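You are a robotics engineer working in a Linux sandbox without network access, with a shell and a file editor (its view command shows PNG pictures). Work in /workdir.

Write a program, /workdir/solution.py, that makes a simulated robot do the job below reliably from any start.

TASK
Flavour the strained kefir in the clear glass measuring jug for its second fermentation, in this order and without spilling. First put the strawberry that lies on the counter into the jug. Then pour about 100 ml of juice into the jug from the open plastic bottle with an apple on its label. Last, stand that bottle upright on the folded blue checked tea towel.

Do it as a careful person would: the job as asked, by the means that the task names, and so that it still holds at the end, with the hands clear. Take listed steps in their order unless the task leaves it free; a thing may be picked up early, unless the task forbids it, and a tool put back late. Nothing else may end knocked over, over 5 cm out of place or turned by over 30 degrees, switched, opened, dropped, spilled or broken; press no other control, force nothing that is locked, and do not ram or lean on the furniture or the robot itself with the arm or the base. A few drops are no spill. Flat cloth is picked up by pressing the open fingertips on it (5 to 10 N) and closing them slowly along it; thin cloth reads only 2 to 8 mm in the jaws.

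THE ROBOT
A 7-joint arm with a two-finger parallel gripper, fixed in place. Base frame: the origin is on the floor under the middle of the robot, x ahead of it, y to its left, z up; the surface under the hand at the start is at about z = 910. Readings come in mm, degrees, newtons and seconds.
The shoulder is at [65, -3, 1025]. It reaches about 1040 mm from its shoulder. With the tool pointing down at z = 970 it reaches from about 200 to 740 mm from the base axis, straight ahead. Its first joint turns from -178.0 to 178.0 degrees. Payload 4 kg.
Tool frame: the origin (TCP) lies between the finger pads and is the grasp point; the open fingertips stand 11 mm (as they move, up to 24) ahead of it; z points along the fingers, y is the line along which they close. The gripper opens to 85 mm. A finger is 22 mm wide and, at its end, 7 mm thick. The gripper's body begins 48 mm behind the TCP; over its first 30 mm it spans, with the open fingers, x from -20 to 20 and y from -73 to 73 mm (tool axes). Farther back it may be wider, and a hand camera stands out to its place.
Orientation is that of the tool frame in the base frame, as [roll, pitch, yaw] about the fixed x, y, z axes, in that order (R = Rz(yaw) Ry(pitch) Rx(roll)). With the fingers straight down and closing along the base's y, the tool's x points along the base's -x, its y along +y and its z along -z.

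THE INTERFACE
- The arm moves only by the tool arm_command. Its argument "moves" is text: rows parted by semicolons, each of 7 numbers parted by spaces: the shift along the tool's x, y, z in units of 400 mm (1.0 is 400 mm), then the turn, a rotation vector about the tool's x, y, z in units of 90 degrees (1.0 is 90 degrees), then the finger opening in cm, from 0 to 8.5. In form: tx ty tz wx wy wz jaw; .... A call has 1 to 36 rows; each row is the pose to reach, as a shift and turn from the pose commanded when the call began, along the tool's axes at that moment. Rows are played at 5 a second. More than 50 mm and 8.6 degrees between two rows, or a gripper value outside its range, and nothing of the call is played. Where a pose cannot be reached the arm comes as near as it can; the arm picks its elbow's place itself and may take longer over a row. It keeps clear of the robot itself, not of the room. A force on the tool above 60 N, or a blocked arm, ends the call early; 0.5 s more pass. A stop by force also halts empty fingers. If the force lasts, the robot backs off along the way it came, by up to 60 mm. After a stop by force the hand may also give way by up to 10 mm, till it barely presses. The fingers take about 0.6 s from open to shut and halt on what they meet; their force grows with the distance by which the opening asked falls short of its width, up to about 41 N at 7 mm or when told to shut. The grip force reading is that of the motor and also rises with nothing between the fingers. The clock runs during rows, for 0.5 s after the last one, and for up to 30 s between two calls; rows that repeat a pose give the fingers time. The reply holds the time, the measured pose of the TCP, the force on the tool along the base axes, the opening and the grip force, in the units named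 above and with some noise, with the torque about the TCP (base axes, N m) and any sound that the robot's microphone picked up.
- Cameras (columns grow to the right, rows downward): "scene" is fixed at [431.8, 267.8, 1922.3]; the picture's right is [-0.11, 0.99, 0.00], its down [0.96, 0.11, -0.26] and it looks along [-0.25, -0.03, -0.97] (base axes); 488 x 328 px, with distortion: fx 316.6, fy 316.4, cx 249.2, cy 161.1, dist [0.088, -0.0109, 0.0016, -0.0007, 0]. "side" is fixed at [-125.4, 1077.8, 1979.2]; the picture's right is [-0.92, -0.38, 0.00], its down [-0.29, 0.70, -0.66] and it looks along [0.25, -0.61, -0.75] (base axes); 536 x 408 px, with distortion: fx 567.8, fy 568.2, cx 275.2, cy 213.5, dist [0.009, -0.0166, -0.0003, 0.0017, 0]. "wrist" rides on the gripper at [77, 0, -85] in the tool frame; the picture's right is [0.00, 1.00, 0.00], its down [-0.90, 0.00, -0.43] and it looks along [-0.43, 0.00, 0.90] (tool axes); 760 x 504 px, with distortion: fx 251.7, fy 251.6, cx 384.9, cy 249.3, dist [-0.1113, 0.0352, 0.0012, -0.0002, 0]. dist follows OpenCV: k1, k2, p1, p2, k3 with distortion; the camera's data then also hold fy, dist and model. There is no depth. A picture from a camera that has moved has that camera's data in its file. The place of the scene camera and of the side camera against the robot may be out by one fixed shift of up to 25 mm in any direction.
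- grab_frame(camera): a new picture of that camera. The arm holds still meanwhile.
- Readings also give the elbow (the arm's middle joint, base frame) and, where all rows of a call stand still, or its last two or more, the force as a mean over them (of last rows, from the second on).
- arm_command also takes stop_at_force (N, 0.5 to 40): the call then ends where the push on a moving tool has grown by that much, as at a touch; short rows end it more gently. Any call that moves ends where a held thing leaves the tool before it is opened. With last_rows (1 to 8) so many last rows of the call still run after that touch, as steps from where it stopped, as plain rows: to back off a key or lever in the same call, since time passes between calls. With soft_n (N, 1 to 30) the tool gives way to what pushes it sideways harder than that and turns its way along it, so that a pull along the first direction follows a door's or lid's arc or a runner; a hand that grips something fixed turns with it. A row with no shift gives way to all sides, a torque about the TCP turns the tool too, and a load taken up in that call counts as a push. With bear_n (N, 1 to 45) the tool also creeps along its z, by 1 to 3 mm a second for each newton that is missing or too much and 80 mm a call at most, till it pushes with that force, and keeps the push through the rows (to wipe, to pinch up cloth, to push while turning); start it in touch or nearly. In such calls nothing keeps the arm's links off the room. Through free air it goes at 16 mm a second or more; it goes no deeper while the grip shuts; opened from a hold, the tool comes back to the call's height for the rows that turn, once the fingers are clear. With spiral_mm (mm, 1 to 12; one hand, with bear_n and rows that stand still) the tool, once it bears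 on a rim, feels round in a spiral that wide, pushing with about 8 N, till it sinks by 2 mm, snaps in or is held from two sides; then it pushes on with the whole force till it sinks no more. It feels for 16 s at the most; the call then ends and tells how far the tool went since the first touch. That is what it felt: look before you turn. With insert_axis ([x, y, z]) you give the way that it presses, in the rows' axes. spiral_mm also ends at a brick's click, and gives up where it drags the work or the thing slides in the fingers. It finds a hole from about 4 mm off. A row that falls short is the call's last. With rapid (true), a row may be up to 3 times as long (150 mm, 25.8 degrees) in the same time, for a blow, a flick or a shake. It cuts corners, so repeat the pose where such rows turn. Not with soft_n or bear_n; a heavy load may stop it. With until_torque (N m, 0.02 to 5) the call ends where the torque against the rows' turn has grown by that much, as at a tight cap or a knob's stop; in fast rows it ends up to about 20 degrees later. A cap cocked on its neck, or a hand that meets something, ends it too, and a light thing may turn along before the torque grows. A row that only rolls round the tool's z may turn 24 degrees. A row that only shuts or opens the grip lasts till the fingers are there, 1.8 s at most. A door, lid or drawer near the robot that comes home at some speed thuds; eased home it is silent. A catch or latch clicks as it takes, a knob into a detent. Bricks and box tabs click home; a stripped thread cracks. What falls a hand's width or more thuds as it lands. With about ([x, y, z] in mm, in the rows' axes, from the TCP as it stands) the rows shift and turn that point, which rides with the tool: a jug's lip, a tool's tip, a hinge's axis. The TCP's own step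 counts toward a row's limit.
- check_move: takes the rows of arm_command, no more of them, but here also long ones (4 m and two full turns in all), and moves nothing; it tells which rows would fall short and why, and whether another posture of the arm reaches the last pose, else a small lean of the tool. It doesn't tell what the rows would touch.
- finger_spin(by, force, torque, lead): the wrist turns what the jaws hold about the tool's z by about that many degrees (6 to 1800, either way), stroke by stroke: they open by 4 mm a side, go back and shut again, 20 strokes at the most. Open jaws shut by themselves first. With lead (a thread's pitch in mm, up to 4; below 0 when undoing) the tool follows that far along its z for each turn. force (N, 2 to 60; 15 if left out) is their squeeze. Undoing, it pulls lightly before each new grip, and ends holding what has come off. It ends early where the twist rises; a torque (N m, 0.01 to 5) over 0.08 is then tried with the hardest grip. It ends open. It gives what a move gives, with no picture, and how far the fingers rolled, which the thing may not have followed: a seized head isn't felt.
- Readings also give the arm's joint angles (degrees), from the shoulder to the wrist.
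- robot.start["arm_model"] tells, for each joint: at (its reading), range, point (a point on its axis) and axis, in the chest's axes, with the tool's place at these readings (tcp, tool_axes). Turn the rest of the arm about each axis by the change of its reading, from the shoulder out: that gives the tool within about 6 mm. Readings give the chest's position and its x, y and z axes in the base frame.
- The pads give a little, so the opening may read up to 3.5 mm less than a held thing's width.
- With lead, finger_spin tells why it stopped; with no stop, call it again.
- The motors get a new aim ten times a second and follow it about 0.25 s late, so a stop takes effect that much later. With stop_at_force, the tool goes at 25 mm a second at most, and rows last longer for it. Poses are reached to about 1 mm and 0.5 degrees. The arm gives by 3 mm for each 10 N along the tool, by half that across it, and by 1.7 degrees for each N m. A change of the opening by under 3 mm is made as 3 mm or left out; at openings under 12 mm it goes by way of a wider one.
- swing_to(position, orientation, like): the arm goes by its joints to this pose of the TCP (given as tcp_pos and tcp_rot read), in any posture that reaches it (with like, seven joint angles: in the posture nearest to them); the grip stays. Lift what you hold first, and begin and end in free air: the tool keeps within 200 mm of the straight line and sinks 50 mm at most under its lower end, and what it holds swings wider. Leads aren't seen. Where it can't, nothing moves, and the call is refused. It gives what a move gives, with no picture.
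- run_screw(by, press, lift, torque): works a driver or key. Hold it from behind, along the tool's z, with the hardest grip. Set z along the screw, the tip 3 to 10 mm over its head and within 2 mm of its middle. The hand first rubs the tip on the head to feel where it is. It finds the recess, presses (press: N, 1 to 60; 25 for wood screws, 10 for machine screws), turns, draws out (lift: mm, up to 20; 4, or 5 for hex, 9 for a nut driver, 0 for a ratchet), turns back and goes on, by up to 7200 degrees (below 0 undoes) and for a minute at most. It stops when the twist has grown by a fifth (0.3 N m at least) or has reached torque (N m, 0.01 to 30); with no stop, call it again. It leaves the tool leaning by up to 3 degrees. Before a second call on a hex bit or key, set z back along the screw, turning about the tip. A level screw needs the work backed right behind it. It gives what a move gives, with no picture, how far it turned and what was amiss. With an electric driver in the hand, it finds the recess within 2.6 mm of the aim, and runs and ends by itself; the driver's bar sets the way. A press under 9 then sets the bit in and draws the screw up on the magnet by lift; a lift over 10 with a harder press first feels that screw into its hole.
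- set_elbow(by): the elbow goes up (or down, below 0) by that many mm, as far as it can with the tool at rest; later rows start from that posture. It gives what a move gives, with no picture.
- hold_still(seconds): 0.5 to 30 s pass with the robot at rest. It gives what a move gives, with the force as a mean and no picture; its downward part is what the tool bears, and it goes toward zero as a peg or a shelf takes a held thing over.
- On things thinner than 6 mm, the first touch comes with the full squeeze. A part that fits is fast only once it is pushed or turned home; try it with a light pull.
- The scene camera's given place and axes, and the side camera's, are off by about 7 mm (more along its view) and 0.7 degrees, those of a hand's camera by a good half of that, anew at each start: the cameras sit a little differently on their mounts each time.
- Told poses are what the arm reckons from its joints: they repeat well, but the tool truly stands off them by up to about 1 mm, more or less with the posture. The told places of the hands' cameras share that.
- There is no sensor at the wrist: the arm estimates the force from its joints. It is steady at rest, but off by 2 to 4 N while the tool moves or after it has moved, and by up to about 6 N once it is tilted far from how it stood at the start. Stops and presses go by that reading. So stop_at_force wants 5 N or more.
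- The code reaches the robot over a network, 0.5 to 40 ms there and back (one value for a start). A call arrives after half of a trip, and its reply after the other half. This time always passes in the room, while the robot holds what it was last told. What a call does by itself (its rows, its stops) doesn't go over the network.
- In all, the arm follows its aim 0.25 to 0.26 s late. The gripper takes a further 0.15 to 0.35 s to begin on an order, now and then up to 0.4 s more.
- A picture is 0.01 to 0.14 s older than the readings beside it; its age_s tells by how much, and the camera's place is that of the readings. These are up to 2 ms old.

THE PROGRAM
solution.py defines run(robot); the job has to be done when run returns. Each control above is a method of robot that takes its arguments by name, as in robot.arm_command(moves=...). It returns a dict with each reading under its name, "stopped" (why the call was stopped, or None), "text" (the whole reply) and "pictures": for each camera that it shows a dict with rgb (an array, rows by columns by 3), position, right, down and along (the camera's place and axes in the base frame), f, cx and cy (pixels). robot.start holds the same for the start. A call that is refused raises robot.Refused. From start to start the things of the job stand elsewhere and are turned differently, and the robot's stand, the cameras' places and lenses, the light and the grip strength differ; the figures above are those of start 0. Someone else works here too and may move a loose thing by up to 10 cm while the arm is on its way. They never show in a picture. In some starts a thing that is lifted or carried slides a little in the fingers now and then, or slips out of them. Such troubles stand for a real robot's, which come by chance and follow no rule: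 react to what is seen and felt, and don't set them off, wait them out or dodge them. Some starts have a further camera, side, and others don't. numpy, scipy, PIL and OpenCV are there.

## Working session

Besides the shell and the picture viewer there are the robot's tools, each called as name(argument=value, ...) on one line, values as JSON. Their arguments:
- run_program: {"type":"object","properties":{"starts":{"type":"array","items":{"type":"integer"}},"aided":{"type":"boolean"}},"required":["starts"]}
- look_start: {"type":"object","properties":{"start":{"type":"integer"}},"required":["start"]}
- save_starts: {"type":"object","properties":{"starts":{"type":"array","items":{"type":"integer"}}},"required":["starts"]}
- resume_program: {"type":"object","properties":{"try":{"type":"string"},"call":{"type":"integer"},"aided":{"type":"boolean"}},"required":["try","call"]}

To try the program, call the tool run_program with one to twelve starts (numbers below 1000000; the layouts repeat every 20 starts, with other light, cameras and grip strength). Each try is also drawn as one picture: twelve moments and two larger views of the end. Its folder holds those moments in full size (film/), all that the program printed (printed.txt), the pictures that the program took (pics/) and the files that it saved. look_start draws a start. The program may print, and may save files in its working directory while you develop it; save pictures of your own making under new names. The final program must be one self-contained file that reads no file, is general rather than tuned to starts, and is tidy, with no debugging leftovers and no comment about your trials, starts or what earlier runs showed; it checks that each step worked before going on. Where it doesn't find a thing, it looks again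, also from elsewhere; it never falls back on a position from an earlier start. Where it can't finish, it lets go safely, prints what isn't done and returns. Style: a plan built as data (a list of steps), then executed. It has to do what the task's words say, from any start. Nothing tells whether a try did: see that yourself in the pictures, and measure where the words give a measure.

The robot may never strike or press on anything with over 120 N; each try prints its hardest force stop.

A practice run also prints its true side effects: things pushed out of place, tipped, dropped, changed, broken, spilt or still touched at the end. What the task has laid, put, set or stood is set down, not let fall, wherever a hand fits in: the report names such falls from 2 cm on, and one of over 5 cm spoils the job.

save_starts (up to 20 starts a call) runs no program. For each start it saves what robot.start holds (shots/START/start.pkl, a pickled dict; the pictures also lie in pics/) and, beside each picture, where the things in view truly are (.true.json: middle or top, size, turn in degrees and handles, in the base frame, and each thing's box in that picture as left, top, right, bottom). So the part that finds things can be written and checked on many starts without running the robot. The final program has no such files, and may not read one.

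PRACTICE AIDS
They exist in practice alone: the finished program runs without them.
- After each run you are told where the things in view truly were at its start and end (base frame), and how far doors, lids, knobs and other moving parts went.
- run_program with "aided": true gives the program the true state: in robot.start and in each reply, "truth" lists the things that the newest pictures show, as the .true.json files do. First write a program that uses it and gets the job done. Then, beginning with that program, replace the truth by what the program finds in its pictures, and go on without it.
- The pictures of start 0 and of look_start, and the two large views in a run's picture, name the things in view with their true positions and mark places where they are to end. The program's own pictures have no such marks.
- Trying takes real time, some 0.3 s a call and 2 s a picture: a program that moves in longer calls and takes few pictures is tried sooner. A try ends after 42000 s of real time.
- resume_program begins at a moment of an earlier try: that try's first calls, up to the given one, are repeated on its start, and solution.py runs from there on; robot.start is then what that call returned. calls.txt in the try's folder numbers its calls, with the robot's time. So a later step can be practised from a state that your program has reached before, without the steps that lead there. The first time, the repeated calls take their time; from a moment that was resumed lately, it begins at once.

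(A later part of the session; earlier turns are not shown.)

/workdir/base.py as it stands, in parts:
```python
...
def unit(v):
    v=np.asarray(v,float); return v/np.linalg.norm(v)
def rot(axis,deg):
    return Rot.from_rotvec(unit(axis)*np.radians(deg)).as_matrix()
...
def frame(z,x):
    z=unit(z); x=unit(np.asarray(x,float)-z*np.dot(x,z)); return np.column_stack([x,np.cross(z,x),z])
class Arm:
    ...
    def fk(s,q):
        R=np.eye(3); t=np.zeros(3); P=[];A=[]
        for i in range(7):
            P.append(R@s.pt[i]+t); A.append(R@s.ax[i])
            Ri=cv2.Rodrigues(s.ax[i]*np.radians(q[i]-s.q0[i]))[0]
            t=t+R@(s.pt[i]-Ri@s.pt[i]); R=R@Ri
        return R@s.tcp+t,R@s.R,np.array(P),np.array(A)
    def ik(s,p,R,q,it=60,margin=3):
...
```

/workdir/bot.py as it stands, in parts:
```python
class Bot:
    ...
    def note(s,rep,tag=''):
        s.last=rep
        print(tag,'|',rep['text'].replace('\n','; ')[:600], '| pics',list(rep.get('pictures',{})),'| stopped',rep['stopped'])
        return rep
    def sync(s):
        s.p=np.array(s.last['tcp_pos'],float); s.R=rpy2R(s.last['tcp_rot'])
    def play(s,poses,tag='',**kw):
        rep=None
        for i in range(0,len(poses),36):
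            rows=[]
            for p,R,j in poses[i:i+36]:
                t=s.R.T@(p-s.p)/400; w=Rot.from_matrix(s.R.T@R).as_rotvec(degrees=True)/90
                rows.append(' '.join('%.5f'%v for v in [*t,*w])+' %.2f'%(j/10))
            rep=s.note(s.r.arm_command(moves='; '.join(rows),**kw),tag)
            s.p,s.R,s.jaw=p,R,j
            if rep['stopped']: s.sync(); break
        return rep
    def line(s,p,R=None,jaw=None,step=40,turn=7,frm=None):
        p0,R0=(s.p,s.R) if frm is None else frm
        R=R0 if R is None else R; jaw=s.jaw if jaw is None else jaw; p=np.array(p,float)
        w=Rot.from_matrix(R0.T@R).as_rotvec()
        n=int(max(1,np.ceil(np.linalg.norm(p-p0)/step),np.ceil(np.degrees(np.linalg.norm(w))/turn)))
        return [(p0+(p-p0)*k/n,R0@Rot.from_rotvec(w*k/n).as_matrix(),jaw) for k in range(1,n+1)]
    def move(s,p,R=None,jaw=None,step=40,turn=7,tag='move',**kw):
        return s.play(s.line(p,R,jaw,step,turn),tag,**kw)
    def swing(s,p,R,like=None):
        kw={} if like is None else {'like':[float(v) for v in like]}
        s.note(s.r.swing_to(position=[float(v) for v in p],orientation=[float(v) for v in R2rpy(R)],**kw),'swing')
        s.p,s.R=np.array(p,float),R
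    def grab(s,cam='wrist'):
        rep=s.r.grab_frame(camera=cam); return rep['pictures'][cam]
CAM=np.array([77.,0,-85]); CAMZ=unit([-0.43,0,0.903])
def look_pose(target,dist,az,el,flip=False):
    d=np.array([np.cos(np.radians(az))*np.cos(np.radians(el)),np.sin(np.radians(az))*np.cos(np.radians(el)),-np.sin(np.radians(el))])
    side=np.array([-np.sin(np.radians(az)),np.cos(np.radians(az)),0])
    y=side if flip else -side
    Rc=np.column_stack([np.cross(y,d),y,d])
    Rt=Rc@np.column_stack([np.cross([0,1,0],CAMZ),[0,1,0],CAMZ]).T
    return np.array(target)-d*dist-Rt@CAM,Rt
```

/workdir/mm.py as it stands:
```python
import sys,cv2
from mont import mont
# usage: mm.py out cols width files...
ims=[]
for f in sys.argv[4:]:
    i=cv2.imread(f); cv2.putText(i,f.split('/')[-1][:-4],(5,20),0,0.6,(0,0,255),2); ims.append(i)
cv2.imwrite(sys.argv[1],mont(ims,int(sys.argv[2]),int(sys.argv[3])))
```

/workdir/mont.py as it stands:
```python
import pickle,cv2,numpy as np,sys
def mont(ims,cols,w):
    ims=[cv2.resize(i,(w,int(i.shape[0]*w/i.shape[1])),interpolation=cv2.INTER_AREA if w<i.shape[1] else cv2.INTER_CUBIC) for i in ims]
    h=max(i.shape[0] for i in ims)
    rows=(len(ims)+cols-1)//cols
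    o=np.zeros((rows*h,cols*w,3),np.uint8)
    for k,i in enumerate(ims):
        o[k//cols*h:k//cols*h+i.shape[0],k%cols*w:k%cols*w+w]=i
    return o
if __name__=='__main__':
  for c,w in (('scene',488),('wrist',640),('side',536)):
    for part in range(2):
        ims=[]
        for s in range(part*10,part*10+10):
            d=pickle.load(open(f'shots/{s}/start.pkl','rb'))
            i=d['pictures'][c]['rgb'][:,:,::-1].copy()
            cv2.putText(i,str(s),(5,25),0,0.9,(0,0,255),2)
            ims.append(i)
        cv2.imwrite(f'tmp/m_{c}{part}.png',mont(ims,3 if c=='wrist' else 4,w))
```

View /workdir/tmp/a.png

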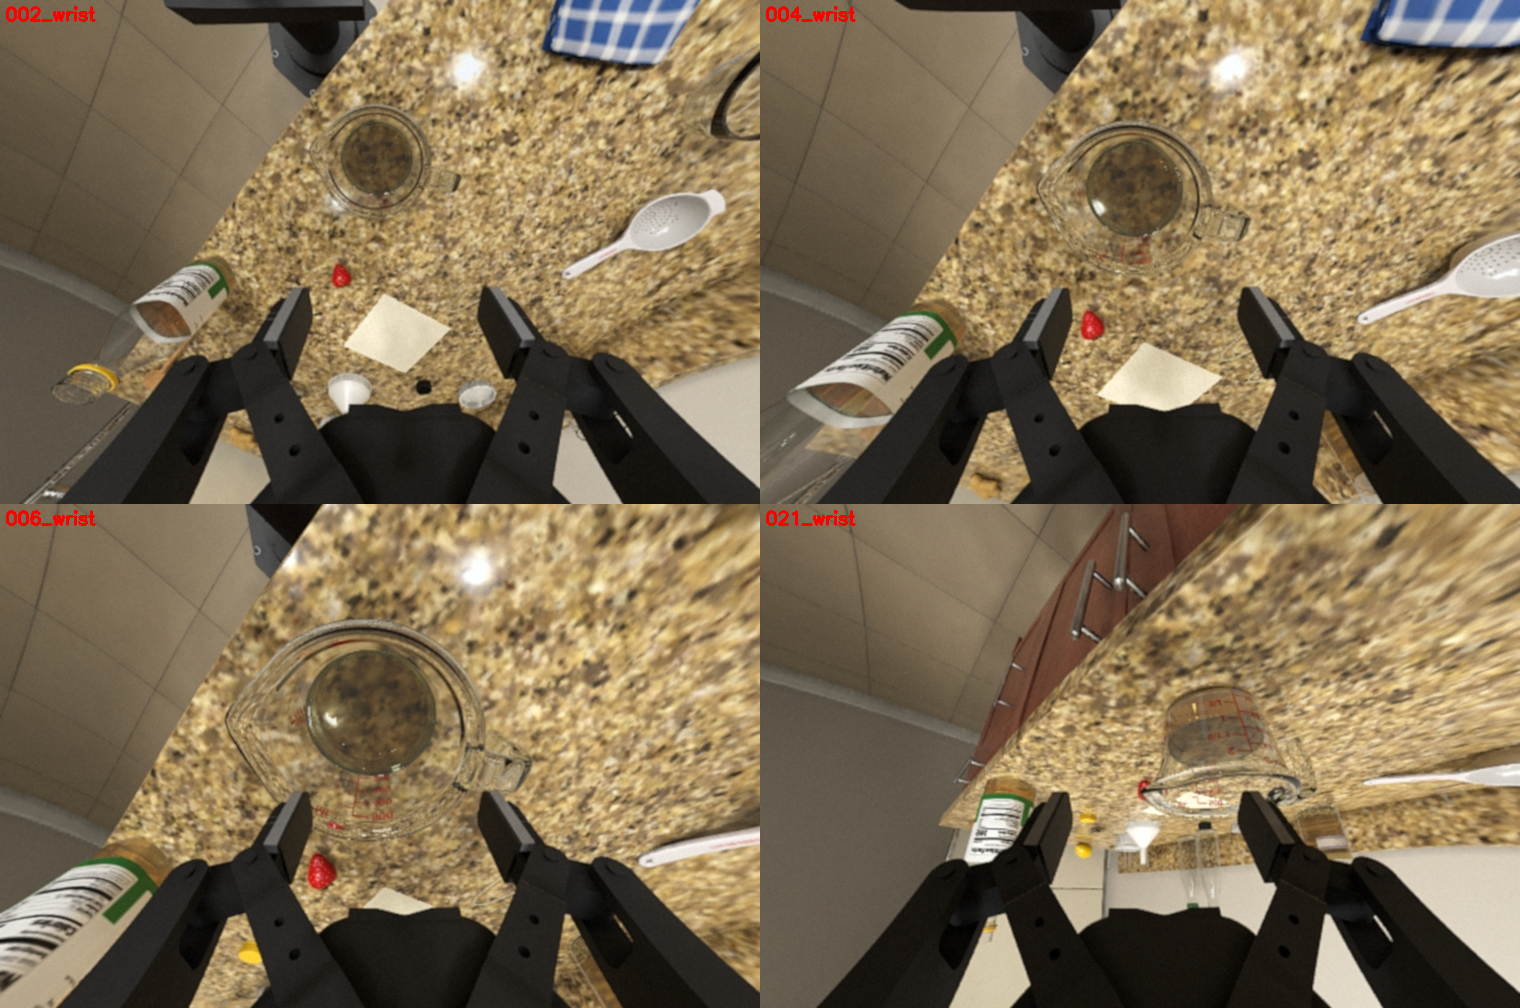

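```bash
cd /workdir; cat > reach.py <<'E'
import pickle,json,numpy as np
from base import *
np.set_printoptions(precision=0,suppress=True,linewidth=200)
a=Arm(pickle.load(open('shots/0/start.pkl','rb')))
def truth(s):
    return {t['name'].split()[-1]:t for t in json.load(open(f'shots/{s}/pics/000_scene.true.json'))['things']}
def side(az,pitch):
    z=[np.cos(np.radians(az))*np.cos(np.radians(pitch)),np.sin(np.radians(az))*np.cos(np.radians(pitch)),-np.sin(np.radians(pitch))]
    return frame(z,[0,0,1])
rng=np.random.default_rng(0)
def best(p,R):
    out=None
    b=np.degrees(np.arctan2(p[1],p[0]-60))
    for k in range(14):
        q=a.ik(p,R,[b+rng.uniform(-70,70),rng.uniform(0,60),rng.uniform(-60,60),rng.uniform(70,135),rng.uniform(-120,120),rng.uniform(-90,90),rng.uniform(-120,120)],it=40)
        if q is None: continue
        P=a.fk(q)[2]
        if P[3,2]<1200: continue
        m=np.minimum(q-a.lim[:,0],a.lim[:,1]-q).min()
        if out is None or m>out[0]: out=(m,q)
    return out
if __name__=='__main__':
  for s in range(20):
    T=truth(s); bo=np.array(T['bottle']['centre']); bo[2]=1010
    b=np.degrees(np.arctan2(bo[1],bo[0]-60))
    ju=np.array(T['jug']['centre']);to=np.array(T['towel']['centre'])
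    print(s,'r',np.hypot(bo[0]-60,bo[1]).round(),'b',b.round(),'jug r',np.hypot(ju[0]-60,ju[1]).round(),np.degrees(np.arctan2(ju[1],ju[0]-60)).round(),'towel r',np.hypot(to[0]-60,to[1]).round(),np.degrees(np.arctan2(to[1],to[0]-60)).round(), end=' ')
    for k in range(4):
        az=T['bottle']['yaw']+90*k; rel=(az-b+180)%360-180
        if abs(rel)>100: continue
        r=[]
        for pitch in (0,15,30):
            R=side(az,pitch)
            for back in (0,70):
                o=best(bo-R[:,2]*back,R); r.append('--' if o is None else '%2d'%o[0])
        print('| %4d'%rel,*r,end=' ')
    print()
E
time python3 reach.py
```

```text
0 r 460.0 b 25.0 jug r 473.0 53.0 towel r 551.0 87.0 |   45 16 17 18 19 22 25 |  -44 16 15 17 18 22 24 
1 r 547.0 b -6.0 jug r 437.0 36.0 towel r 558.0 75.0 |   13  4 --  7 -- 16 11 |  -76 40 26 40 34 49 39 
2 r 637.0 b -45.0 jug r 558.0 -9.0 towel r 426.0 27.0 |   85 -- -- -- -- 27  9 |  -94 -- -- -- -- -- -- |   -4 16  4 19  9 29 22 
3 r 695.0 b -1.0 jug r 411.0 40.0 towel r 459.0 81.0 |   52 35 54 59 55 70 52 |  -37 45 38 48 43 55 51 
4 r 560.0 b 11.0 jug r 580.0 38.0 towel r 427.0 67.0 |  -67 35 43 47 52 57 55 |   22 11  3 13  6 22 18 
5 r 579.0 b -4.0 jug r 484.0 28.0 towel r 399.0 62.0 |  -72 39 24 50 40 50 34 |   17 11 -- 14  5 23 17 
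6 r 466.0 b -4.0 jug r 450.0 30.0 towel r 482.0 75.0 |  -30 -- --  5 -- 12 12 |   59 27 35 33 36 36 40 
7 r 530.0 b 0.0 jug r 562.0 49.0 towel r 518.0 84.0 |  -55 37 36 37 39 42 44 |   34 16 13 18 15 25 24 
8 r 579.0 b -48.0 jug r 480.0 -17.0 towel r 466.0 42.0 |  -29 18 13 21 16 29 25 |   60 50 46 52 43 56 46 
9 r 616.0 b 18.0 jug r 583.0 34.0 towel r 497.0 57.0 |   31 27 21 29 24 36 33 |  -58 38 37 55 56 59 48 
10 r 581.0 b 22.0 jug r 668.0 41.0 towel r 577.0 76.0 |   45 35 32 36 35 41 41 |  -44 34 30 35 34 41 40 
11 r 552.0 b -36.0 jug r 520.0 -8.0 towel r 515.0 40.0 |  -64 49 39 49 53 53 56 |   25 11  5 14  8 22 19 
12 r 583.0 b -3.0 jug r 570.0 52.0 towel r 625.0 81.0 |   24 16  8 19 12 27 23 |  -65 36 30 46 58 57 57 
13 r 547.0 b 20.0 jug r 576.0 64.0 towel r 634.0 87.0 |  -44 27 27 29 28 35 35 |   45 29 28 31 29 36 36 
14 r 684.0 b 12.0 jug r 528.0 37.0 towel r 547.0 63.0 |  -79 -- -- -- -- 26 -- |   10 27 14 30 19 39 31 
15 r 489.0 b 11.0 jug r 666.0 56.0 towel r 417.0 46.0 |   -6 -- -- -- --  5 -- |   83 33 15 36 33 47 35 |  -96 12 -- 18 13 32 19 
16 r 516.0 b 14.0 jug r 547.0 33.0 towel r 398.0 64.0 |  -76 41 25 45 44 56 46 |   13 -- -- -- -- 11  7 
17 r 647.0 b 9.0 jug r 496.0 45.0 towel r 513.0 70.0 |   65 41 35 47 42 61 52 |  -24 26 18 30 22 38 32 
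18 r 678.0 b -5.0 jug r 641.0 35.0 towel r 509.0 72.0 |  -15 27 16 31 20 39 32 |   74 -- -- 33 20 40 25 
19 r 532.0 b 4.0 jug r 490.0 47.0 towel r 587.0 77.0 |  -21  5 --  8 -- 17 13 |   68 39 43 48 38 50 55 
real	0m8.478s
user	0m8.573s
sys	0m0.052s
```

```bash
cd /workdir; python3 - <<'E'
s=open('bot.py').read()
s=s.replace("""        print(tag,'|',rep['text'].replace('\\n','; ')[:600], '| pics',list(rep.get('pictures',{})),'| stopped',rep['stopped'])""",
"""        s.n=getattr(s,'n',0)+1
        t=[l for l in rep['text'].split('\\n') if not l.startswith(('chest','elbow','joints allow'))]
        print(s.n,tag,'|','; '.join(t).replace('tcp_','').replace('joint angles','q').replace('wrist_force','F').replace('gripper_width','w'),'| stopped',rep['stopped'])""")
s=s.replace("if rep['stopped']: s.sync(); break","if rep['stopped'] or 'out of reach' in rep['text']: s.sync(); break")
s=s.replace("rep=s.r.grab_frame(camera=cam);","rep=s.r.grab_frame(camera=cam); s.n=getattr(s,'n',0)+1;")
s+='''
def side(az,pitch):
    z=[np.cos(np.radians(az))*np.cos(np.radians(pitch)),np.sin(np.radians(az))*np.cos(np.radians(pitch)),-np.sin(np.radians(pitch))]
    return frame(z,[0,0,1])
def best(a,p,R,near=None):
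    rng=np.random.default_rng(0)
    out=None
    b=np.degrees(np.arctan2(p[1],p[0]-60))
    for k in range(20):
        q=a.ik(p,R,[b+rng.uniform(-70,70),rng.uniform(0,60),rng.uniform(-60,60),rng.uniform(70,135),rng.uniform(-120,120),rng.uniform(-90,90),rng.uniform(-120,120)],it=40)
        if q is None: continue
        P=a.fk(q)[2]
        if P[3,2]<1250: continue
        m=np.minimum(q-a.lim[:,0],a.lim[:,1]-q).min()-0.1*abs(q[2])-(0 if near is None else 0.1*np.abs(q-near).sum())
        if out is None or m>out[0]: out=(m,q)
    return None if out is None else out[1]
'''
open('bot.py','w').write(s)
E
cat > exp2.py <<'E'
def run(robot):
    b=Bot(robot)
    T={t['name']:t for t in robot.start['truth']}
    bo=np.array(T['apple juice bottle']['centre']); ju=np.array(T['glass measuring jug']['centre']); st=np.array(T['strawberry']['centre'])
    az=T['apple juice bottle']['yaw']
    def go(p,R):
        q=best(b.arm,p,R,np.array(b.last['joint angles'])); print('like',q); b.swing(p,R,q)
    p,R=look_pose([bo[0],bo[1],1143],170,az,80); go(p+[0,0,40],R); b.move(p); b.grab()
    p,R=look_pose([bo[0],bo[1],1080],260,az,50); b.move(p,R); b.grab()
    R=side(az,0); g=np.array([bo[0],bo[1],1010.])
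    go(g-R[:,2]*110+[0,0,130],R); b.grab()
    b.move(g-R[:,2]*110+[0,0,60],R); b.grab()
    b.move(g-R[:,2]*110,R); b.grab()
    b.move(g-R[:,2]*110-[0,0,35],R); b.grab()
    b.move(g-R[:,2]*70,R); b.grab(); b.grab('side')
    b.move(g,R,step=15); b.grab()
    b.note(robot.hold_still(seconds=1),'hold')
    b.move(g,R,jaw=72); b.move(g,R,jaw=69); b.move(g,R,jaw=66); b.move(g,R,jaw=0)
    b.note(robot.hold_still(seconds=1),'hold')
    b.move(g+[0,0,60],step=10); b.grab(); b.grab('side')
    b.note(robot.hold_still(seconds=1),'hold')
    b.note(robot.hold_still(seconds=3),'hold')
E
cat base.py bot.py exp2.py > solution.py
```

```text
(no output)
```

run_program(starts=[9], aided=true)

```text
start 9: the program ran to its end; ended at 30 s after 29 calls; force stops 0; side effects: juice is still touched; picture: runs/003_start9/film.png
truly, at the start (base frame, mm): strawberry middle [716.0, 134.0, 925.0], turned -141.0 degrees; glass measuring jug middle [546.0, 322.0, 958.0], turned 15.0 degrees; apple juice bottle middle [646.0, 189.0, 1026.0], turned 49.0 degrees; folded tea towel middle [328.0, 419.0, 918.0], turned 108.0 degrees
truly, at the end (base frame, mm): strawberry middle [716.0, 134.0, 925.0], turned -141.0 degrees; glass measuring jug middle [546.0, 322.0, 958.0], turned 15.0 degrees; apple juice bottle middle [646.0, 190.0, 1086.0], turned 49.0 degrees; folded tea towel middle [328.0, 419.0, 918.0], turned 108.0 degrees; muslin jar cover middle [792.0, 240.0, 910.0], its own corners [[681.0, 217.0, 910.0], [815.0, 130.0, 910.0], [903.0, 264.0, 910.0], [768.0, 351.0, 910.0]], 100% lying open; cotton string middle [719.0, 402.0, 911.0]; lid middle [849.0, 0.0, 917.0], turned -45.0 degrees; white plastic funnel middle [955.0, 134.0, 962.0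], turned -45.0 degrees; black bottle cap middle [944.0, 308.0, 918.0], turned -45.0 degrees; glass bottle middle [1039.0, 332.0, 1023.0], turned -55.0 degrees; water kefir jar middle [834.0, 569.0, 994.0], turned -74.0 degrees; spoon middle [1011.0, -49.0, 919.0], turned 127.0 degrees; white jar lid middle [976.0, 438.0, 918.0], turned -25.0 degrees
5.3, -115.8, 93.0, 168.2] | stopped None
17 move | clock: 16.1; pos: [646.5, 189.7, 1009.6]; rot: [-138.6, -90.0, 7.8]; F: [0.8, 0.7, 0.1]; moment: [-0.08, 0.46, -0.01]; w: 85.2; grip_force: 0.1; q: [-1.3, 46.8, 7.6, 118.7, -124.5, 86.3, 164.8] | stopped None
19 hold | clock: 17.6; pos: [646.2, 189.2, 1010.1]; rot: [-127.7, -90.0, -3.2]; F: [0.9, 0.9, 0.1]; mean force: [0.89, 0.92, 0.1]; moment: [-0.06, 0.45, 0.0]; w: 85.2; grip_force: 0.2; q: [-1.3, 46.7, 7.6, 118.8, -124.5, 86.3, 164.8] | stopped None
20 move | clock: 18.7; pos: [646.2, 189.2, 1010.0]; rot: [-126.3, -90.0, -4.6]; F: [0.9, 0.8, 0.0]; mean force: [0.92, 0.87, 0.07]; moment: [-0.08, 0.45, 0.01]; w: 72.9; grip_force: 1.7; q: [-1.3, 46.7, 7.6, 118.8, -124.5, 86.3, 164.8] | stopped None
21 move | clock: 19.8; pos: [646.0, 188.9, 1010.3]; rot: [28.2, -90.0, -159.1]; F: [0.6, 0.5, 0.6]; mean force: [0.8, 0.68, 0.35]; moment: [-0.03, 0.47, 0.01]; w: 70.8; grip_force: 6.6; q: [-1.4, 46.7, 7.6, 118.8, -124.5, 86.4, 164.8] | stopped None
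22 move | clock: 20.9; pos: [645.8, 188.7, 1010.4]; rot: [13.3, -89.8, -144.2]; F: [0.6, 0.0, 0.3]; mean force: [0.78, 0.35, 0.53]; moment: [-0.09, 0.38, 0.08]; w: 68.7; grip_force: 13.9; q: [-1.4, 46.8, 7.6, 118.9, -124.5, 86.5, 164.9] | stopped None
23 move | clock: 22.0; pos: [645.5, 188.4, 1010.5]; rot: [6.2, -89.8, -137.1]; F: [1.7, -0.2, 0.4]; mean force: [1.25, 0.05, 0.37]; moment: [-0.11, 0.42, 0.13]; w: 66.3; grip_force: 32.0; q: [-1.5, 46.8, 7.6, 118.9, -124.4, 86.6, 164.9] | stopped None
24 hold | clock: 23.5; pos: [645.6, 188.4, 1010.5]; rot: [10.2, -89.9, -141.1]; F: [1.7, -0.3, 0.4]; mean force: [1.71, -0.29, 0.43]; moment: [-0.14, 0.44, 0.11]; w: 66.3; grip_force: 32.0; q: [-1.5, 46.7, 7.6, 118.9, -124.4, 86.5, 164.8] | stopped None
25 move | clock: 25.2; pos: [645.9, 188.9, 1070.0]; rot: [-114.1, -90.0, -16.8]; F: [0.9, 1.4, -6.8]; moment: [-0.17, 0.49, -0.06]; w: 66.3; grip_force: 32.0; q: [-0.9, 37.9, 8.3, 118.4, -122.7, 81.1, 157.3] | stopped None
28 hold | clock: 26.7; pos: [645.9, 189.0, 1069.7]; rot: [45.0, -90.0, -175.9]; F: [1.0, 1.4, -6.9]; mean force: [0.99, 1.4, -6.87]; moment: [-0.16, 0.48, -0.04]; w: 66.3; grip_force: 32.2; q: [-0.9, 38.0, 8.3, 118.4, -122.7, 81.1, 157.3] | stopped None
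29 hold | clock: 30.2; pos: [645.9, 189.0, 1069.7]; rot: [45.0, -90.0, -176.0]; F: [1.0, 1.4, -6.8]; mean force: [0.99, 1.41, -6.86]; moment: [-0.16, 0.48, -0.05]; w: 66.3; grip_force: 32.1; q: [-0.9, 38.0, 8.3, 118.4, -122.7, 81.1, 157.3] | stopped None
```

```bash
cd /workdir; P=runs/003_start9/pics; ls $P/*.png; cut -c1-260 runs/003_start9/printed.txt | head -12; python3 mm.py tmp/a.png 3 640 $(ls $P/*wrist.png | tail -n +2)
```

```text
runs/003_start9/pics/000_scene.png
runs/003_start9/pics/000_side.png
runs/003_start9/pics/000_wrist.png
runs/003_start9/pics/004_wrist.png
runs/003_start9/pics/006_wrist.png
runs/003_start9/pics/009_wrist.png
runs/003_start9/pics/011_wrist.png
runs/003_start9/pics/013_wrist.png
runs/003_start9/pics/015_wrist.png
runs/003_start9/pics/017_wrist.png
runs/003_start9/pics/018_side.png
runs/003_start9/pics/021_wrist.png
runs/003_start9/pics/030_wrist.png
runs/003_start9/pics/031_side.png
like [  0.36164716  18.54435428  -3.61481197  59.67030971 -23.98162589
  76.60548557  45.8037914 ]
1 swing | clock: 5.5; pos: [617.6, 156.8, 1236.3]; rot: [179.7, -35.4, 49.1]; F: [1.1, 1.8, 0.1]; moment: [-0.33, 0.29, 0.0]; w: 85.2; grip_force: 0.1; q: [1.3, 18.3, -2.4, 59.9, -24.2, 76.5, 46.0] | stopped None
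2 move | clock: 6.2; pos: [617.1, 156.7, 1197.8]; rot: [179.6, -35.6, 49.3]; F: [-0.8, 2.5, 0.7]; moment: [-0.46, 0.19, -0.23]; w: 85.2; grip_force: 0.0; q: [0.6, 17.4, -3.1, 68.5, -25.2, 69.5, 49.5] | stopped None
4 move | clock: 7.9; pos: [566.2, 96.8, 1174.2]; rot: [-179.9, -65.5, 48.8]; F: [0.9, 2.9, 0.8]; moment: [-0.41, 0.44, -0.13]; w: 85.2; grip_force: 0.1; q: [-39.5, 9.3, -22.6, 107.5, -72.3, 57.5, 106.4] | stopped None
like [ -26.54799946   24.46823307   -5.2836449   124.42364631 -105.64636367
   78.36267107  150.76405584]
6 swing | clock: 10.9; pos: [574.1, 106.4, 1140.1]; rot: [-133.8, -90.0, 2.8]; F: [2.2, 0.5, -0.6]; moment: [-0.07, 0.27, 0.19]; w: 85.2; grip_force: 0.0; q: [-26.0, 24.5, -4.6, 124.3, -105.6, 78.7, 150.7] | stopped None
8 move | clock: 11.8; pos: [573.8, 106.0, 1069.8]; rot: [31.3, -89.9, -162.2]; F: [3.0, 1.8, -1.1]; moment: [0.08, 0.38, 0.13]; w: 85.2; grip_force: 0.1; q: [-25.5, 35.3, -4.0, 127.4, -107.3, 82.6, 164.3] | stopped None
10 move | clock: 12.7; pos: [574.0, 106.0, 1009.8]; rot: [39.0, -89.8, -169.9]; F: [1.7, 2.0, 0.2]; moment: [-0.27, 0.53, 0.0]; w: 85.2; grip_force: 0.0; q: [-25.0, 45.4, -3.3, 127.8, -107.9, 85.8, 174.4] | stopped None
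12 move | clock: 13.6; pos: [573.6, 106.0, 975.6]; rot: [-115.1, -90.0, -15.7]; F: [1.9, 0.9, 0.3]; moment: [-0.13, 0.33, 0.14]; w: 85.2; grip_force: 0.1; q: [-13.0, 51.5, 12.8, 127.6, -110.2, 99.0, 175.2] | stopped None
14 move | clock: 14.5; pos: [600.3, 136.5, 1010.0]; rot: [67.1, -90.0, 162.1]; F: [1.5, 0.6, 0.5]; moment: [-0.26, 0.47, 0.11]; w: 85.2; grip_force: 0.1; q: [-8.3, 45.7, 10.9, 125.3, -115.8, 93.0, 168.2] | stopped None
```

View /workdir/tmp/a.png

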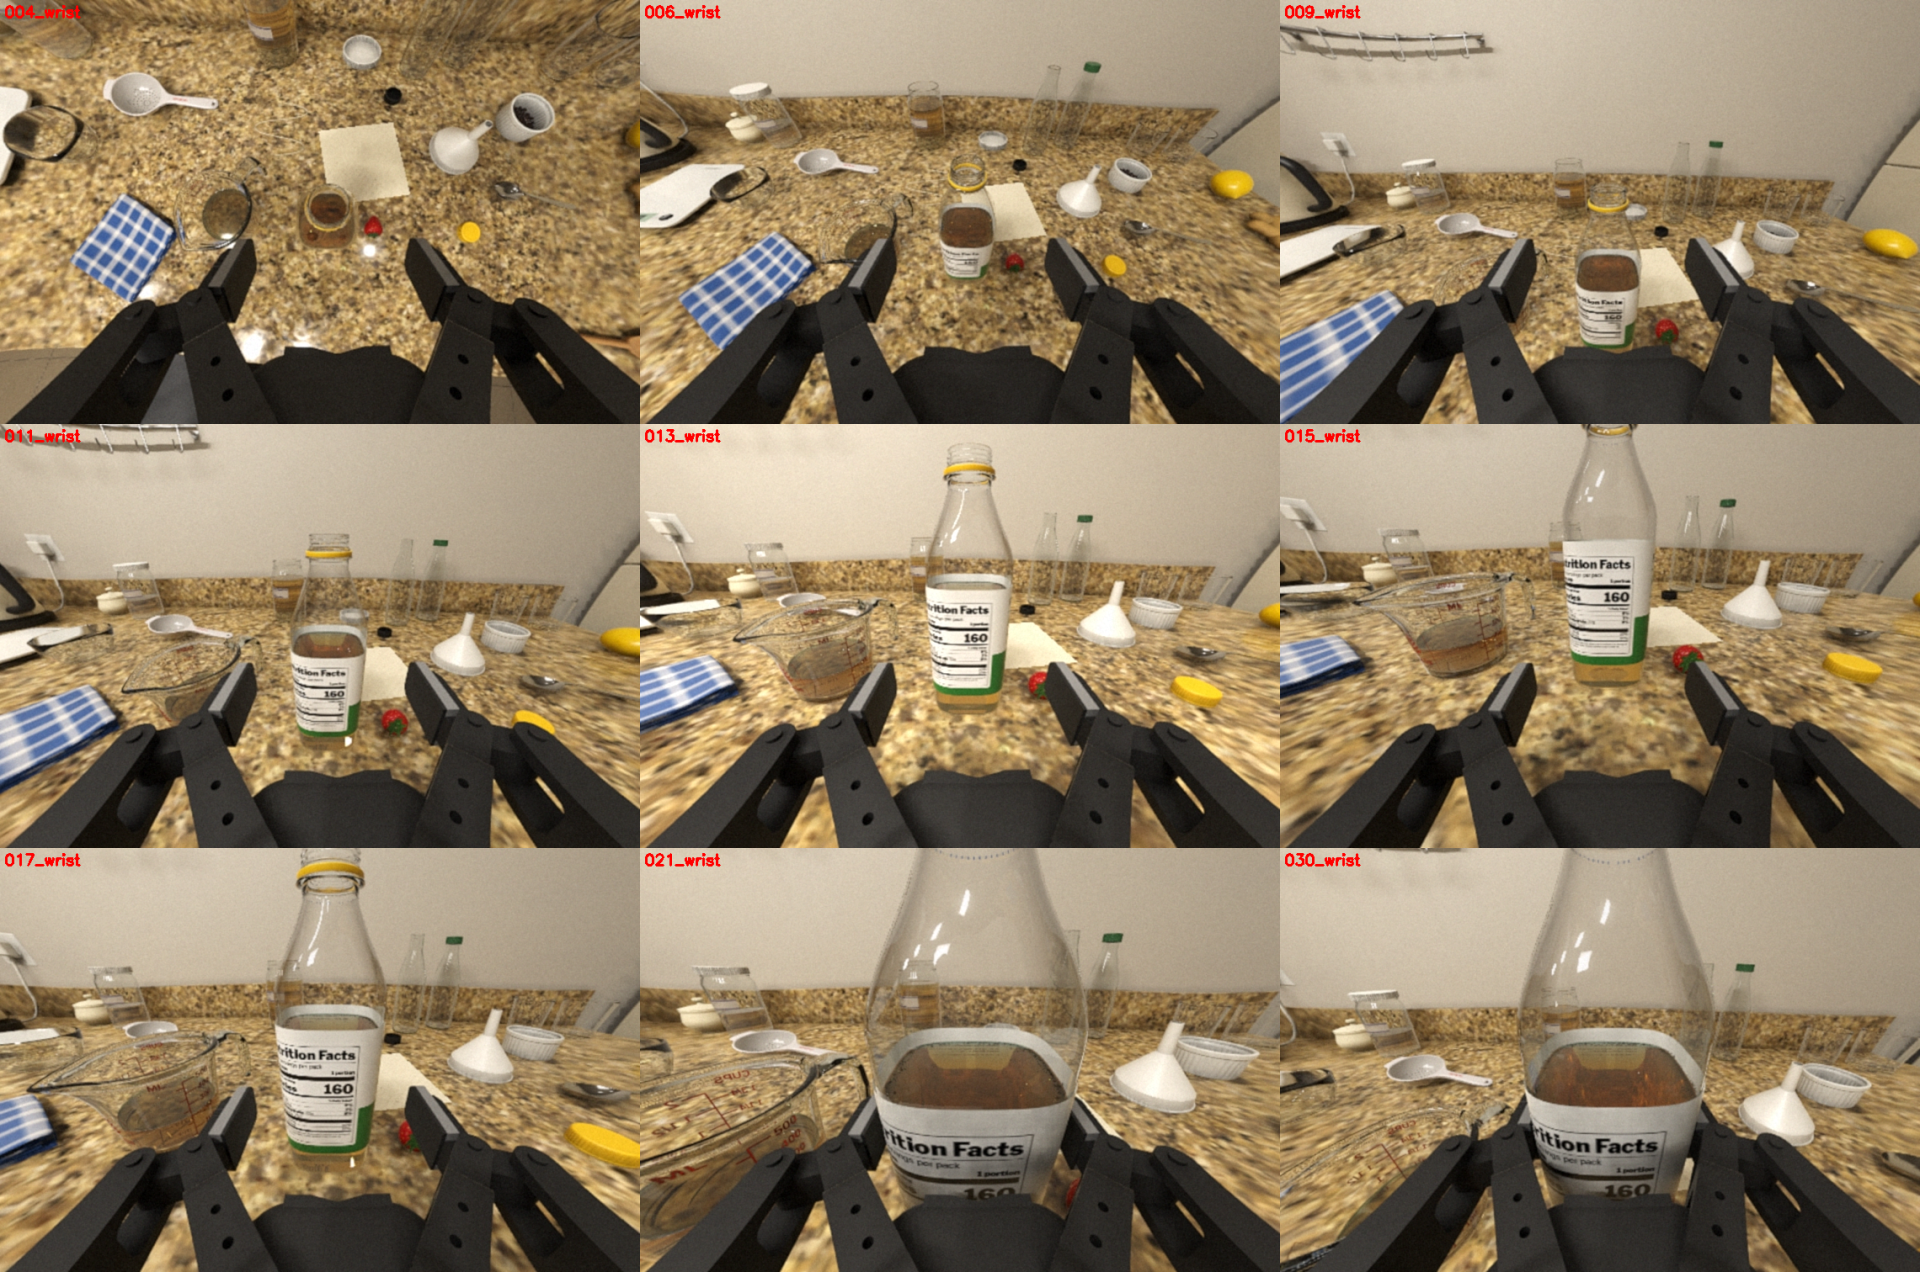

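```bash
cd /workdir; cat > cam.py <<'E'
class Cam:
    def __init__(s,d):
        s.rgb=d['rgb']; s.c=np.array(d['position'],float)
        s.R=np.array([unit(d['right']),unit(d['down']),unit(d['along'])])
        s.K=np.array([[d['f'],0,d['cx']],[0,d.get('fy',d['f']),d['cy']],[0,0,1.]])
        s.dist=np.array(d.get('dist',np.zeros(5)),float)
    def project(s,P):
        Q=(np.asarray(P,float)-s.c)@s.R.T
        z=np.maximum(Q[...,2],1e-3); x=Q[...,0]/z; y=Q[...,1]/z
        r2=np.minimum(x*x+y*y,50); k1,k2,p1,p2,k3=s.dist
        g=1+r2*(k1+r2*(k2+r2*k3))
        u=x*g+2*p1*x*y+p2*(r2+2*x*x); v=y*g+p1*(r2+2*y*y)+2*p2*x*y
        return np.stack([u*s.K[0,0]+s.K[0,2],v*s.K[1,1]+s.K[1,2]],-1)
    def rays(s,uv):
        n=cv2.undistortPointsIter(np.asarray(uv,float).reshape(-1,1,2),s.K,s.dist,None,None,(3,40,1e-7)).reshape(-1,2)
        d=np.c_[n,np.ones(len(n))]@s.R
        return d/np.linalg.norm(d,axis=1,keepdims=True)
    def on_plane(s,uv,z):
        d=s.rays(uv); return s.c+d*((z-s.c[2])/d[:,2])[:,None]
    def sample(s,P,img=None):
        uv=s.project(P).astype(np.float32)
        return cv2.remap(s.rgb if img is None else img,uv[...,0],uv[...,1],cv2.INTER_LINEAR)
E
cat > dev.py <<'E'
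import json,glob,pickle
exec(open('/workdir/base.py').read()); exec(open('/workdir/cam.py').read())
np.set_printoptions(precision=1,suppress=True,linewidth=200)
def load(f):
    f=f[:-4] if f.endswith('.png') else f
    d=json.load(open(f+'.json')); d['rgb']=cv2.imread(f+'.png')[:,:,::-1].copy(); return Cam(d)
def vplane(c,o,u,xs,zs,k=4):
    X,Z=np.meshgrid(np.arange(xs[0],xs[1],1/k),np.arange(zs[1],zs[0],-1/k))
    P=np.array([o[0],o[1],910.])+X[...,None]*np.array([u[0],u[1],0])+Z[...,None]*np.array([0,0,1.])
    im=c.sample(P)[:,:,::-1].copy()
    for z in range(int(np.ceil(zs[0]/10))*10,zs[1],10):
        y=int((zs[1]-z)*k); cv2.line(im,(0,y),(14,y),(0,0,255),1); cv2.putText(im,str(z),(16,y+4),0,0.4,(0,0,255),1)
        for x in range(int(np.ceil(xs[0]/10))*10,xs[1],10): cv2.circle(im,(int((x-xs[0])*k),y),1,(255,0,0) if x else (0,0,255),-1)
    return im
E
python3 - <<'E'
from dev import *
P='runs/003_start9/pics/'
u=[np.sin(np.radians(49)),-np.cos(np.radians(49))]
ims=[vplane(load(P+f),(646,189),u,(-60,60),(-10,250)) for f in ('011_wrist','013_wrist','015_wrist','021_wrist')]
cv2.imwrite('tmp/a.png',np.hstack(ims))
for f in ('011_wrist','013_wrist','015_wrist','021_wrist'): print(load(P+f).c)
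E
```

```text
[ 517.5   42.6 1146.9]
[ 517.4   42.6 1086.7]
[ 517.6   42.5 1052.5]
[ 590.4  126.  1086.8]
```

View /workdir/tmp/a.png

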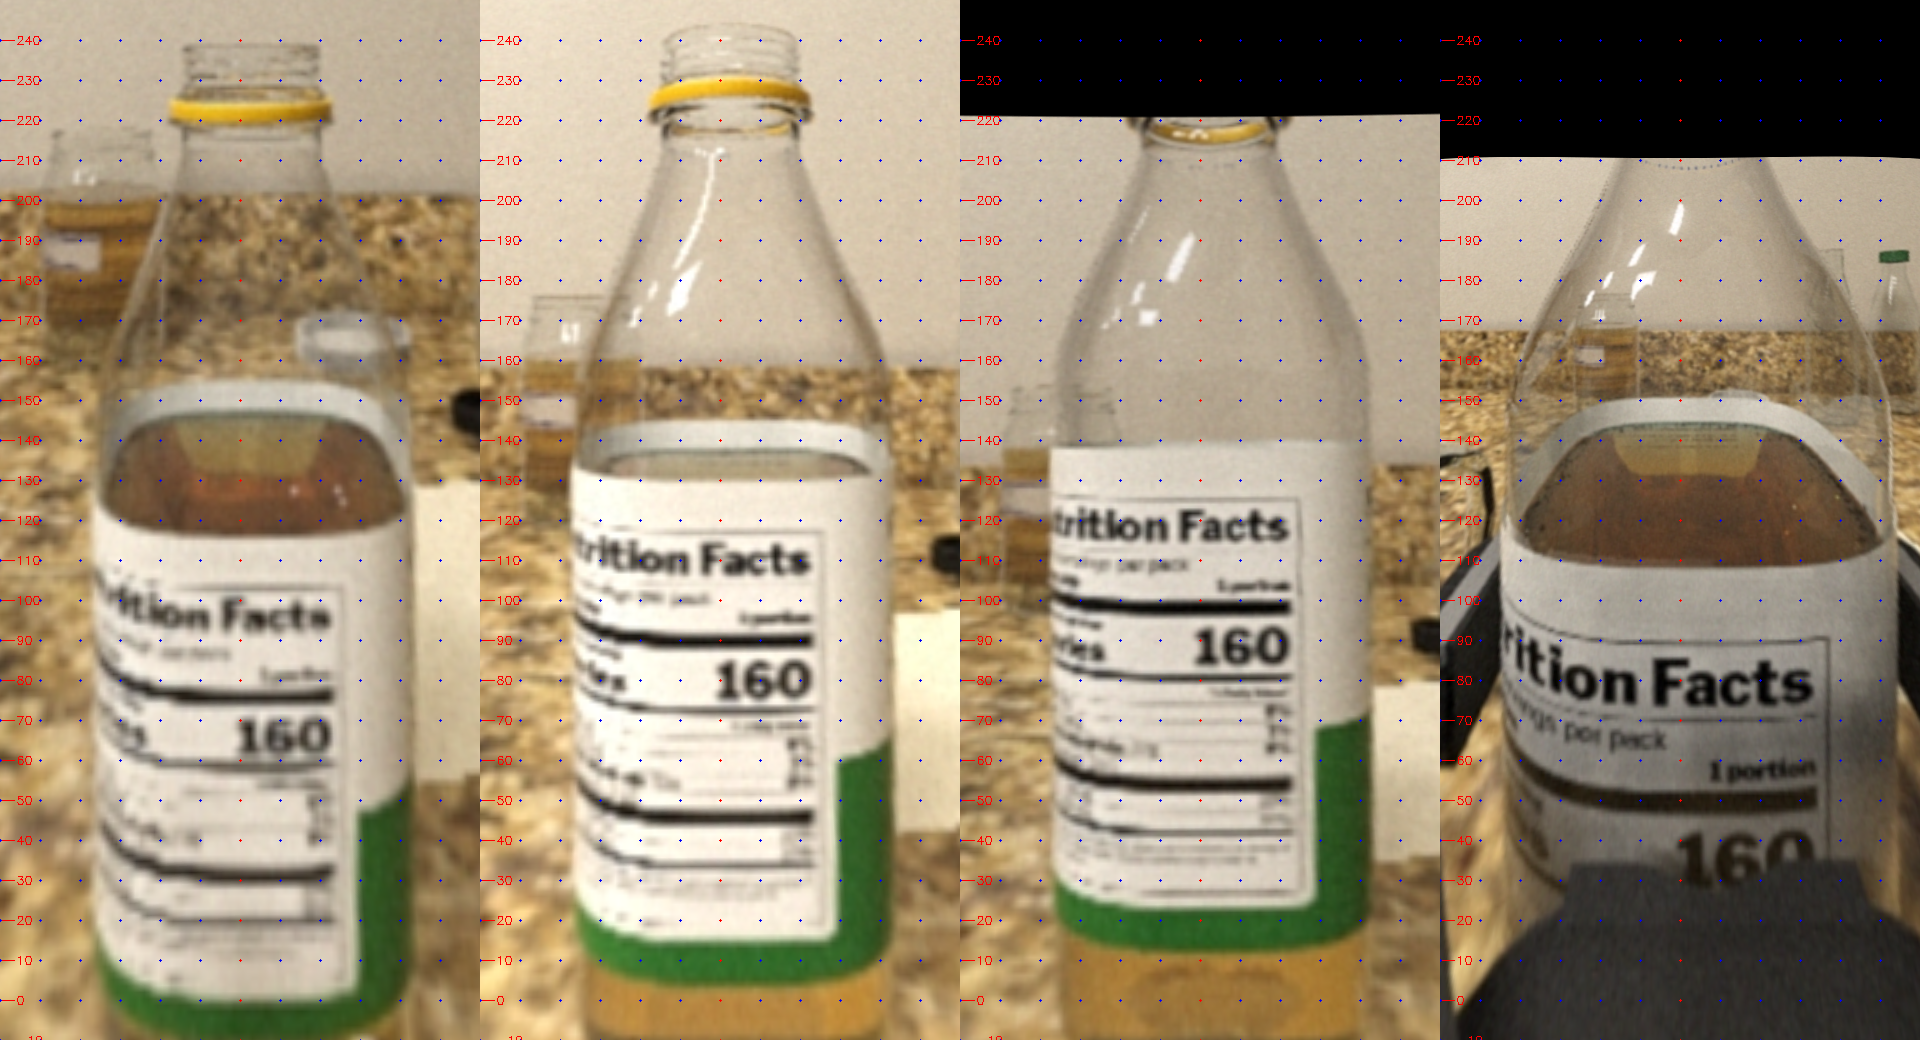

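```bash
cd /workdir
sed -i 's/if P\[3,2\]<1250: continue/if P[3,2]<1250 or abs(q[6])>j7: continue/; s/def best(a,p,R,near=None):/def best(a,p,R,near=None,j7=180):/; s/for k in range(20):/for k in range(40):/' bot.py
cat > exp3.py <<'E'
def run(robot):
    b=Bot(robot)
    T={t['name']:t for t in robot.start['truth']}
    bo=np.array(T['apple juice bottle']['centre']); J=T['glass measuring jug']; ju=np.array(J['centre'])
    ju=ju-16*np.array([np.cos(np.radians(J['yaw'])),np.sin(np.radians(J['yaw'])),0])
    az=T['apple juice bottle']['yaw']
    def go(p,R):
        q=best(b.arm,p,R,np.array(b.last['joint angles']),60); print('like',q); b.swing(p,R,q)
    H=125
    R=side(az,0); g=np.array([bo[0],bo[1],910.+H])
    go(g-R[:,2]*110+[0,0,160],R)
    b.move(g-R[:,2]*110,R)
    b.move(g,R,step=15); b.note(robot.hold_still(seconds=1),'hold')
    b.move(g,R,jaw=62)
    b.move(g+[0,0,110],step=10); b.grab()
    b.note(robot.hold_still(seconds=1),'hold')
    R=side(az+10,0)
    left=np.cross([0,0,1],R[:,2])
    def pose(th):
        Rt=rot(R[:,2],-th)@R
        lipdir=rot(R[:,2],-th)@left
        lip=np.array([ju[0],ju[1],910+150+max(0,60-th)*3.2])-left*12
        return lip-Rt[:,0]*(233-H)-lipdir*14,Rt,b.jaw
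    b.move(*pose(0)[:2],step=20)
    b.play([pose(t) for t in range(4,61,4)]); b.grab(); b.grab('side')
    b.note(robot.hold_still(seconds=1),'hold')
    for th in range(61,77):
        b.play([pose(th-.5),pose(th)],'th %d'%th); b.note(robot.hold_still(seconds=1),'hold'); b.note(robot.hold_still(seconds=1),'hold')
        if th%2==0: b.grab(); b.grab('side')
    b.play([pose(t) for t in range(72,-1,-4)]); b.note(robot.hold_still(seconds=2),'hold'); b.grab(); b.grab('side')
E
cat base.py bot.py exp3.py > solution.py
```

```text
(no output)
```

run_program(starts=[9], aided=true)

```text
start 9: the program ran to its end; ended at 101 s after 81 calls; force stops 0; side effects: jug tipped; spilled 191 ml or g; spilled 7 ml, which were soaked up; jug was pushed out of place; juice is still touched; something was spilt; picture: runs/004_start9/film.png
truly, at the start (base frame, mm): strawberry middle [716.0, 134.0, 925.0], turned -141.0 degrees; glass measuring jug middle [546.0, 322.0, 958.0], turned 15.0 degrees; apple juice bottle middle [646.0, 189.0, 1026.0], turned 49.0 degrees; folded tea towel middle [328.0, 419.0, 918.0], turned 108.0 degrees
truly, at the end (base frame, mm): strawberry middle [716.0, 134.0, 925.0], turned -141.0 degrees; glass measuring jug middle [548.0, 446.0, 957.0], turned -167.0 degrees; apple juice bottle middle [552.0, 306.0, 1133.0], turned 55.0 degrees; folded tea towel middle [328.0, 419.0, 918.0], turned 108.0 degrees; cotton string middle [716.0, 406.0, 911.0]; muslin jar cover middle [792.0, 240.0, 910.0], its own corners [[681.0, 217.0, 910.0], [815.0, 130.0, 910.0], [903.0, 264.0, 910.0], [768.0, 351.0, 910.0]], 100% lying open; white plastic strainer middle [566.0, 628.0, 919.0], turned -45.0 degrees; water kefir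 jar middle [834.0, 569.0, 994.0], turned -74.0 degrees
8]; F: [1.9, 1.1, -6.9]; mean force: [1.87, 1.07, -6.88]; moment: [0.11, 0.62, -0.03]; w: 68.4; grip_force: 25.1; q: [5.7, 43.1, 10.0, 113.7, 60.5, -83.8, 50.3]; stops so far: 6 | stopped None
67 hold | clock: 86.4; pos: [632.3, 256.9, 1042.3]; rot: [90.3, -15.8, 148.8]; F: [1.9, 1.0, -6.9]; mean force: [1.86, 1.06, -6.86]; moment: [0.12, 0.63, -0.02]; w: 68.4; grip_force: 25.2; q: [5.7, 43.1, 10.0, 113.7, 60.5, -83.8, 50.3]; stops so far: 6 | stopped None
70 th 75 | clock: 87.3; pos: [632.6, 257.3, 1044.0]; rot: [90.5, -14.8, 148.8]; F: [1.2, 0.3, -7.8]; moment: [0.14, 0.65, -0.06]; w: 68.4; grip_force: 25.4; q: [5.9, 42.8, 10.2, 113.7, 60.5, -83.6, 51.0]; stops so far: 6 | stopped None
71 hold | clock: 88.8; pos: [632.6, 257.3, 1043.7]; rot: [90.5, -14.8, 148.8]; F: [1.2, 0.3, -7.9]; mean force: [1.2, 0.3, -7.86]; moment: [0.13, 0.64, -0.06]; w: 68.4; grip_force: 24.9; q: [5.9, 42.9, 10.2, 113.7, 60.5, -83.6, 51.0]; stops so far: 6 | stopped None
72 hold | clock: 90.3; pos: [632.6, 257.3, 1043.8]; rot: [90.5, -14.8, 148.8]; F: [1.2, 0.3, -7.9]; mean force: [1.2, 0.31, -7.87]; moment: [0.14, 0.64, -0.05]; w: 68.4; grip_force: 25.5; q: [5.9, 42.8, 10.2, 113.7, 60.5, -83.6, 51.0]; stops so far: 6 | stopped None
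73 th 76 | clock: 91.2; pos: [632.9, 257.2, 1046.3]; rot: [90.1, -13.8, 148.8]; F: [2.5, 1.4, -8.3]; moment: [0.18, 0.58, 0.07]; w: 68.4; grip_force: 25.2; q: [5.9, 42.8, 10.2, 113.6, 60.4, -83.9, 51.9]; stops so far: 6 | stopped None
74 hold | clock: 92.7; pos: [632.9, 257.2, 1046.1]; rot: [90.1, -13.8, 148.8]; F: [2.6, 1.3, -8.3]; mean force: [2.59, 1.3, -8.32]; moment: [0.18, 0.58, 0.08]; w: 68.4; grip_force: 24.9; q: [5.9, 42.8, 10.2, 113.6, 60.4, -83.9, 51.9]; stops so far: 6 | stopped None
75 hold | clock: 94.2; pos: [632.9, 257.2, 1046.1]; rot: [90.1, -13.8, 148.8]; F: [2.6, 1.3, -8.3]; mean force: [2.6, 1.3, -8.32]; moment: [0.18, 0.57, 0.08]; w: 68.4; grip_force: 24.6; q: [5.9, 42.8, 10.2, 113.6, 60.4, -83.9, 51.9]; stops so far: 6 | stopped None
78  | clock: 98.5; pos: [551.6, 305.6, 1142.1]; rot: [114.5, -89.4, 124.3]; F: [1.4, 1.5, -7.1]; moment: [-0.04, 0.31, -0.12]; w: 68.1; grip_force: 19.9; q: [2.3, 23.8, -5.8, 124.4, 56.7, -68.8, -24.2]; stops so far: 6 | stopped None
79 hold | clock: 101.0; pos: [551.7, 305.6, 1141.9]; rot: [111.3, -89.3, 127.6]; F: [1.3, 2.1, -7.2]; mean force: [1.3, 2.04, -7.16]; moment: [-0.04, 0.3, -0.16]; w: 68.1; grip_force: 20.7; q: [2.2, 23.8, -5.8, 124.4, 56.7, -68.8, -24.1]; stops so far: 6 | stopped None
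```

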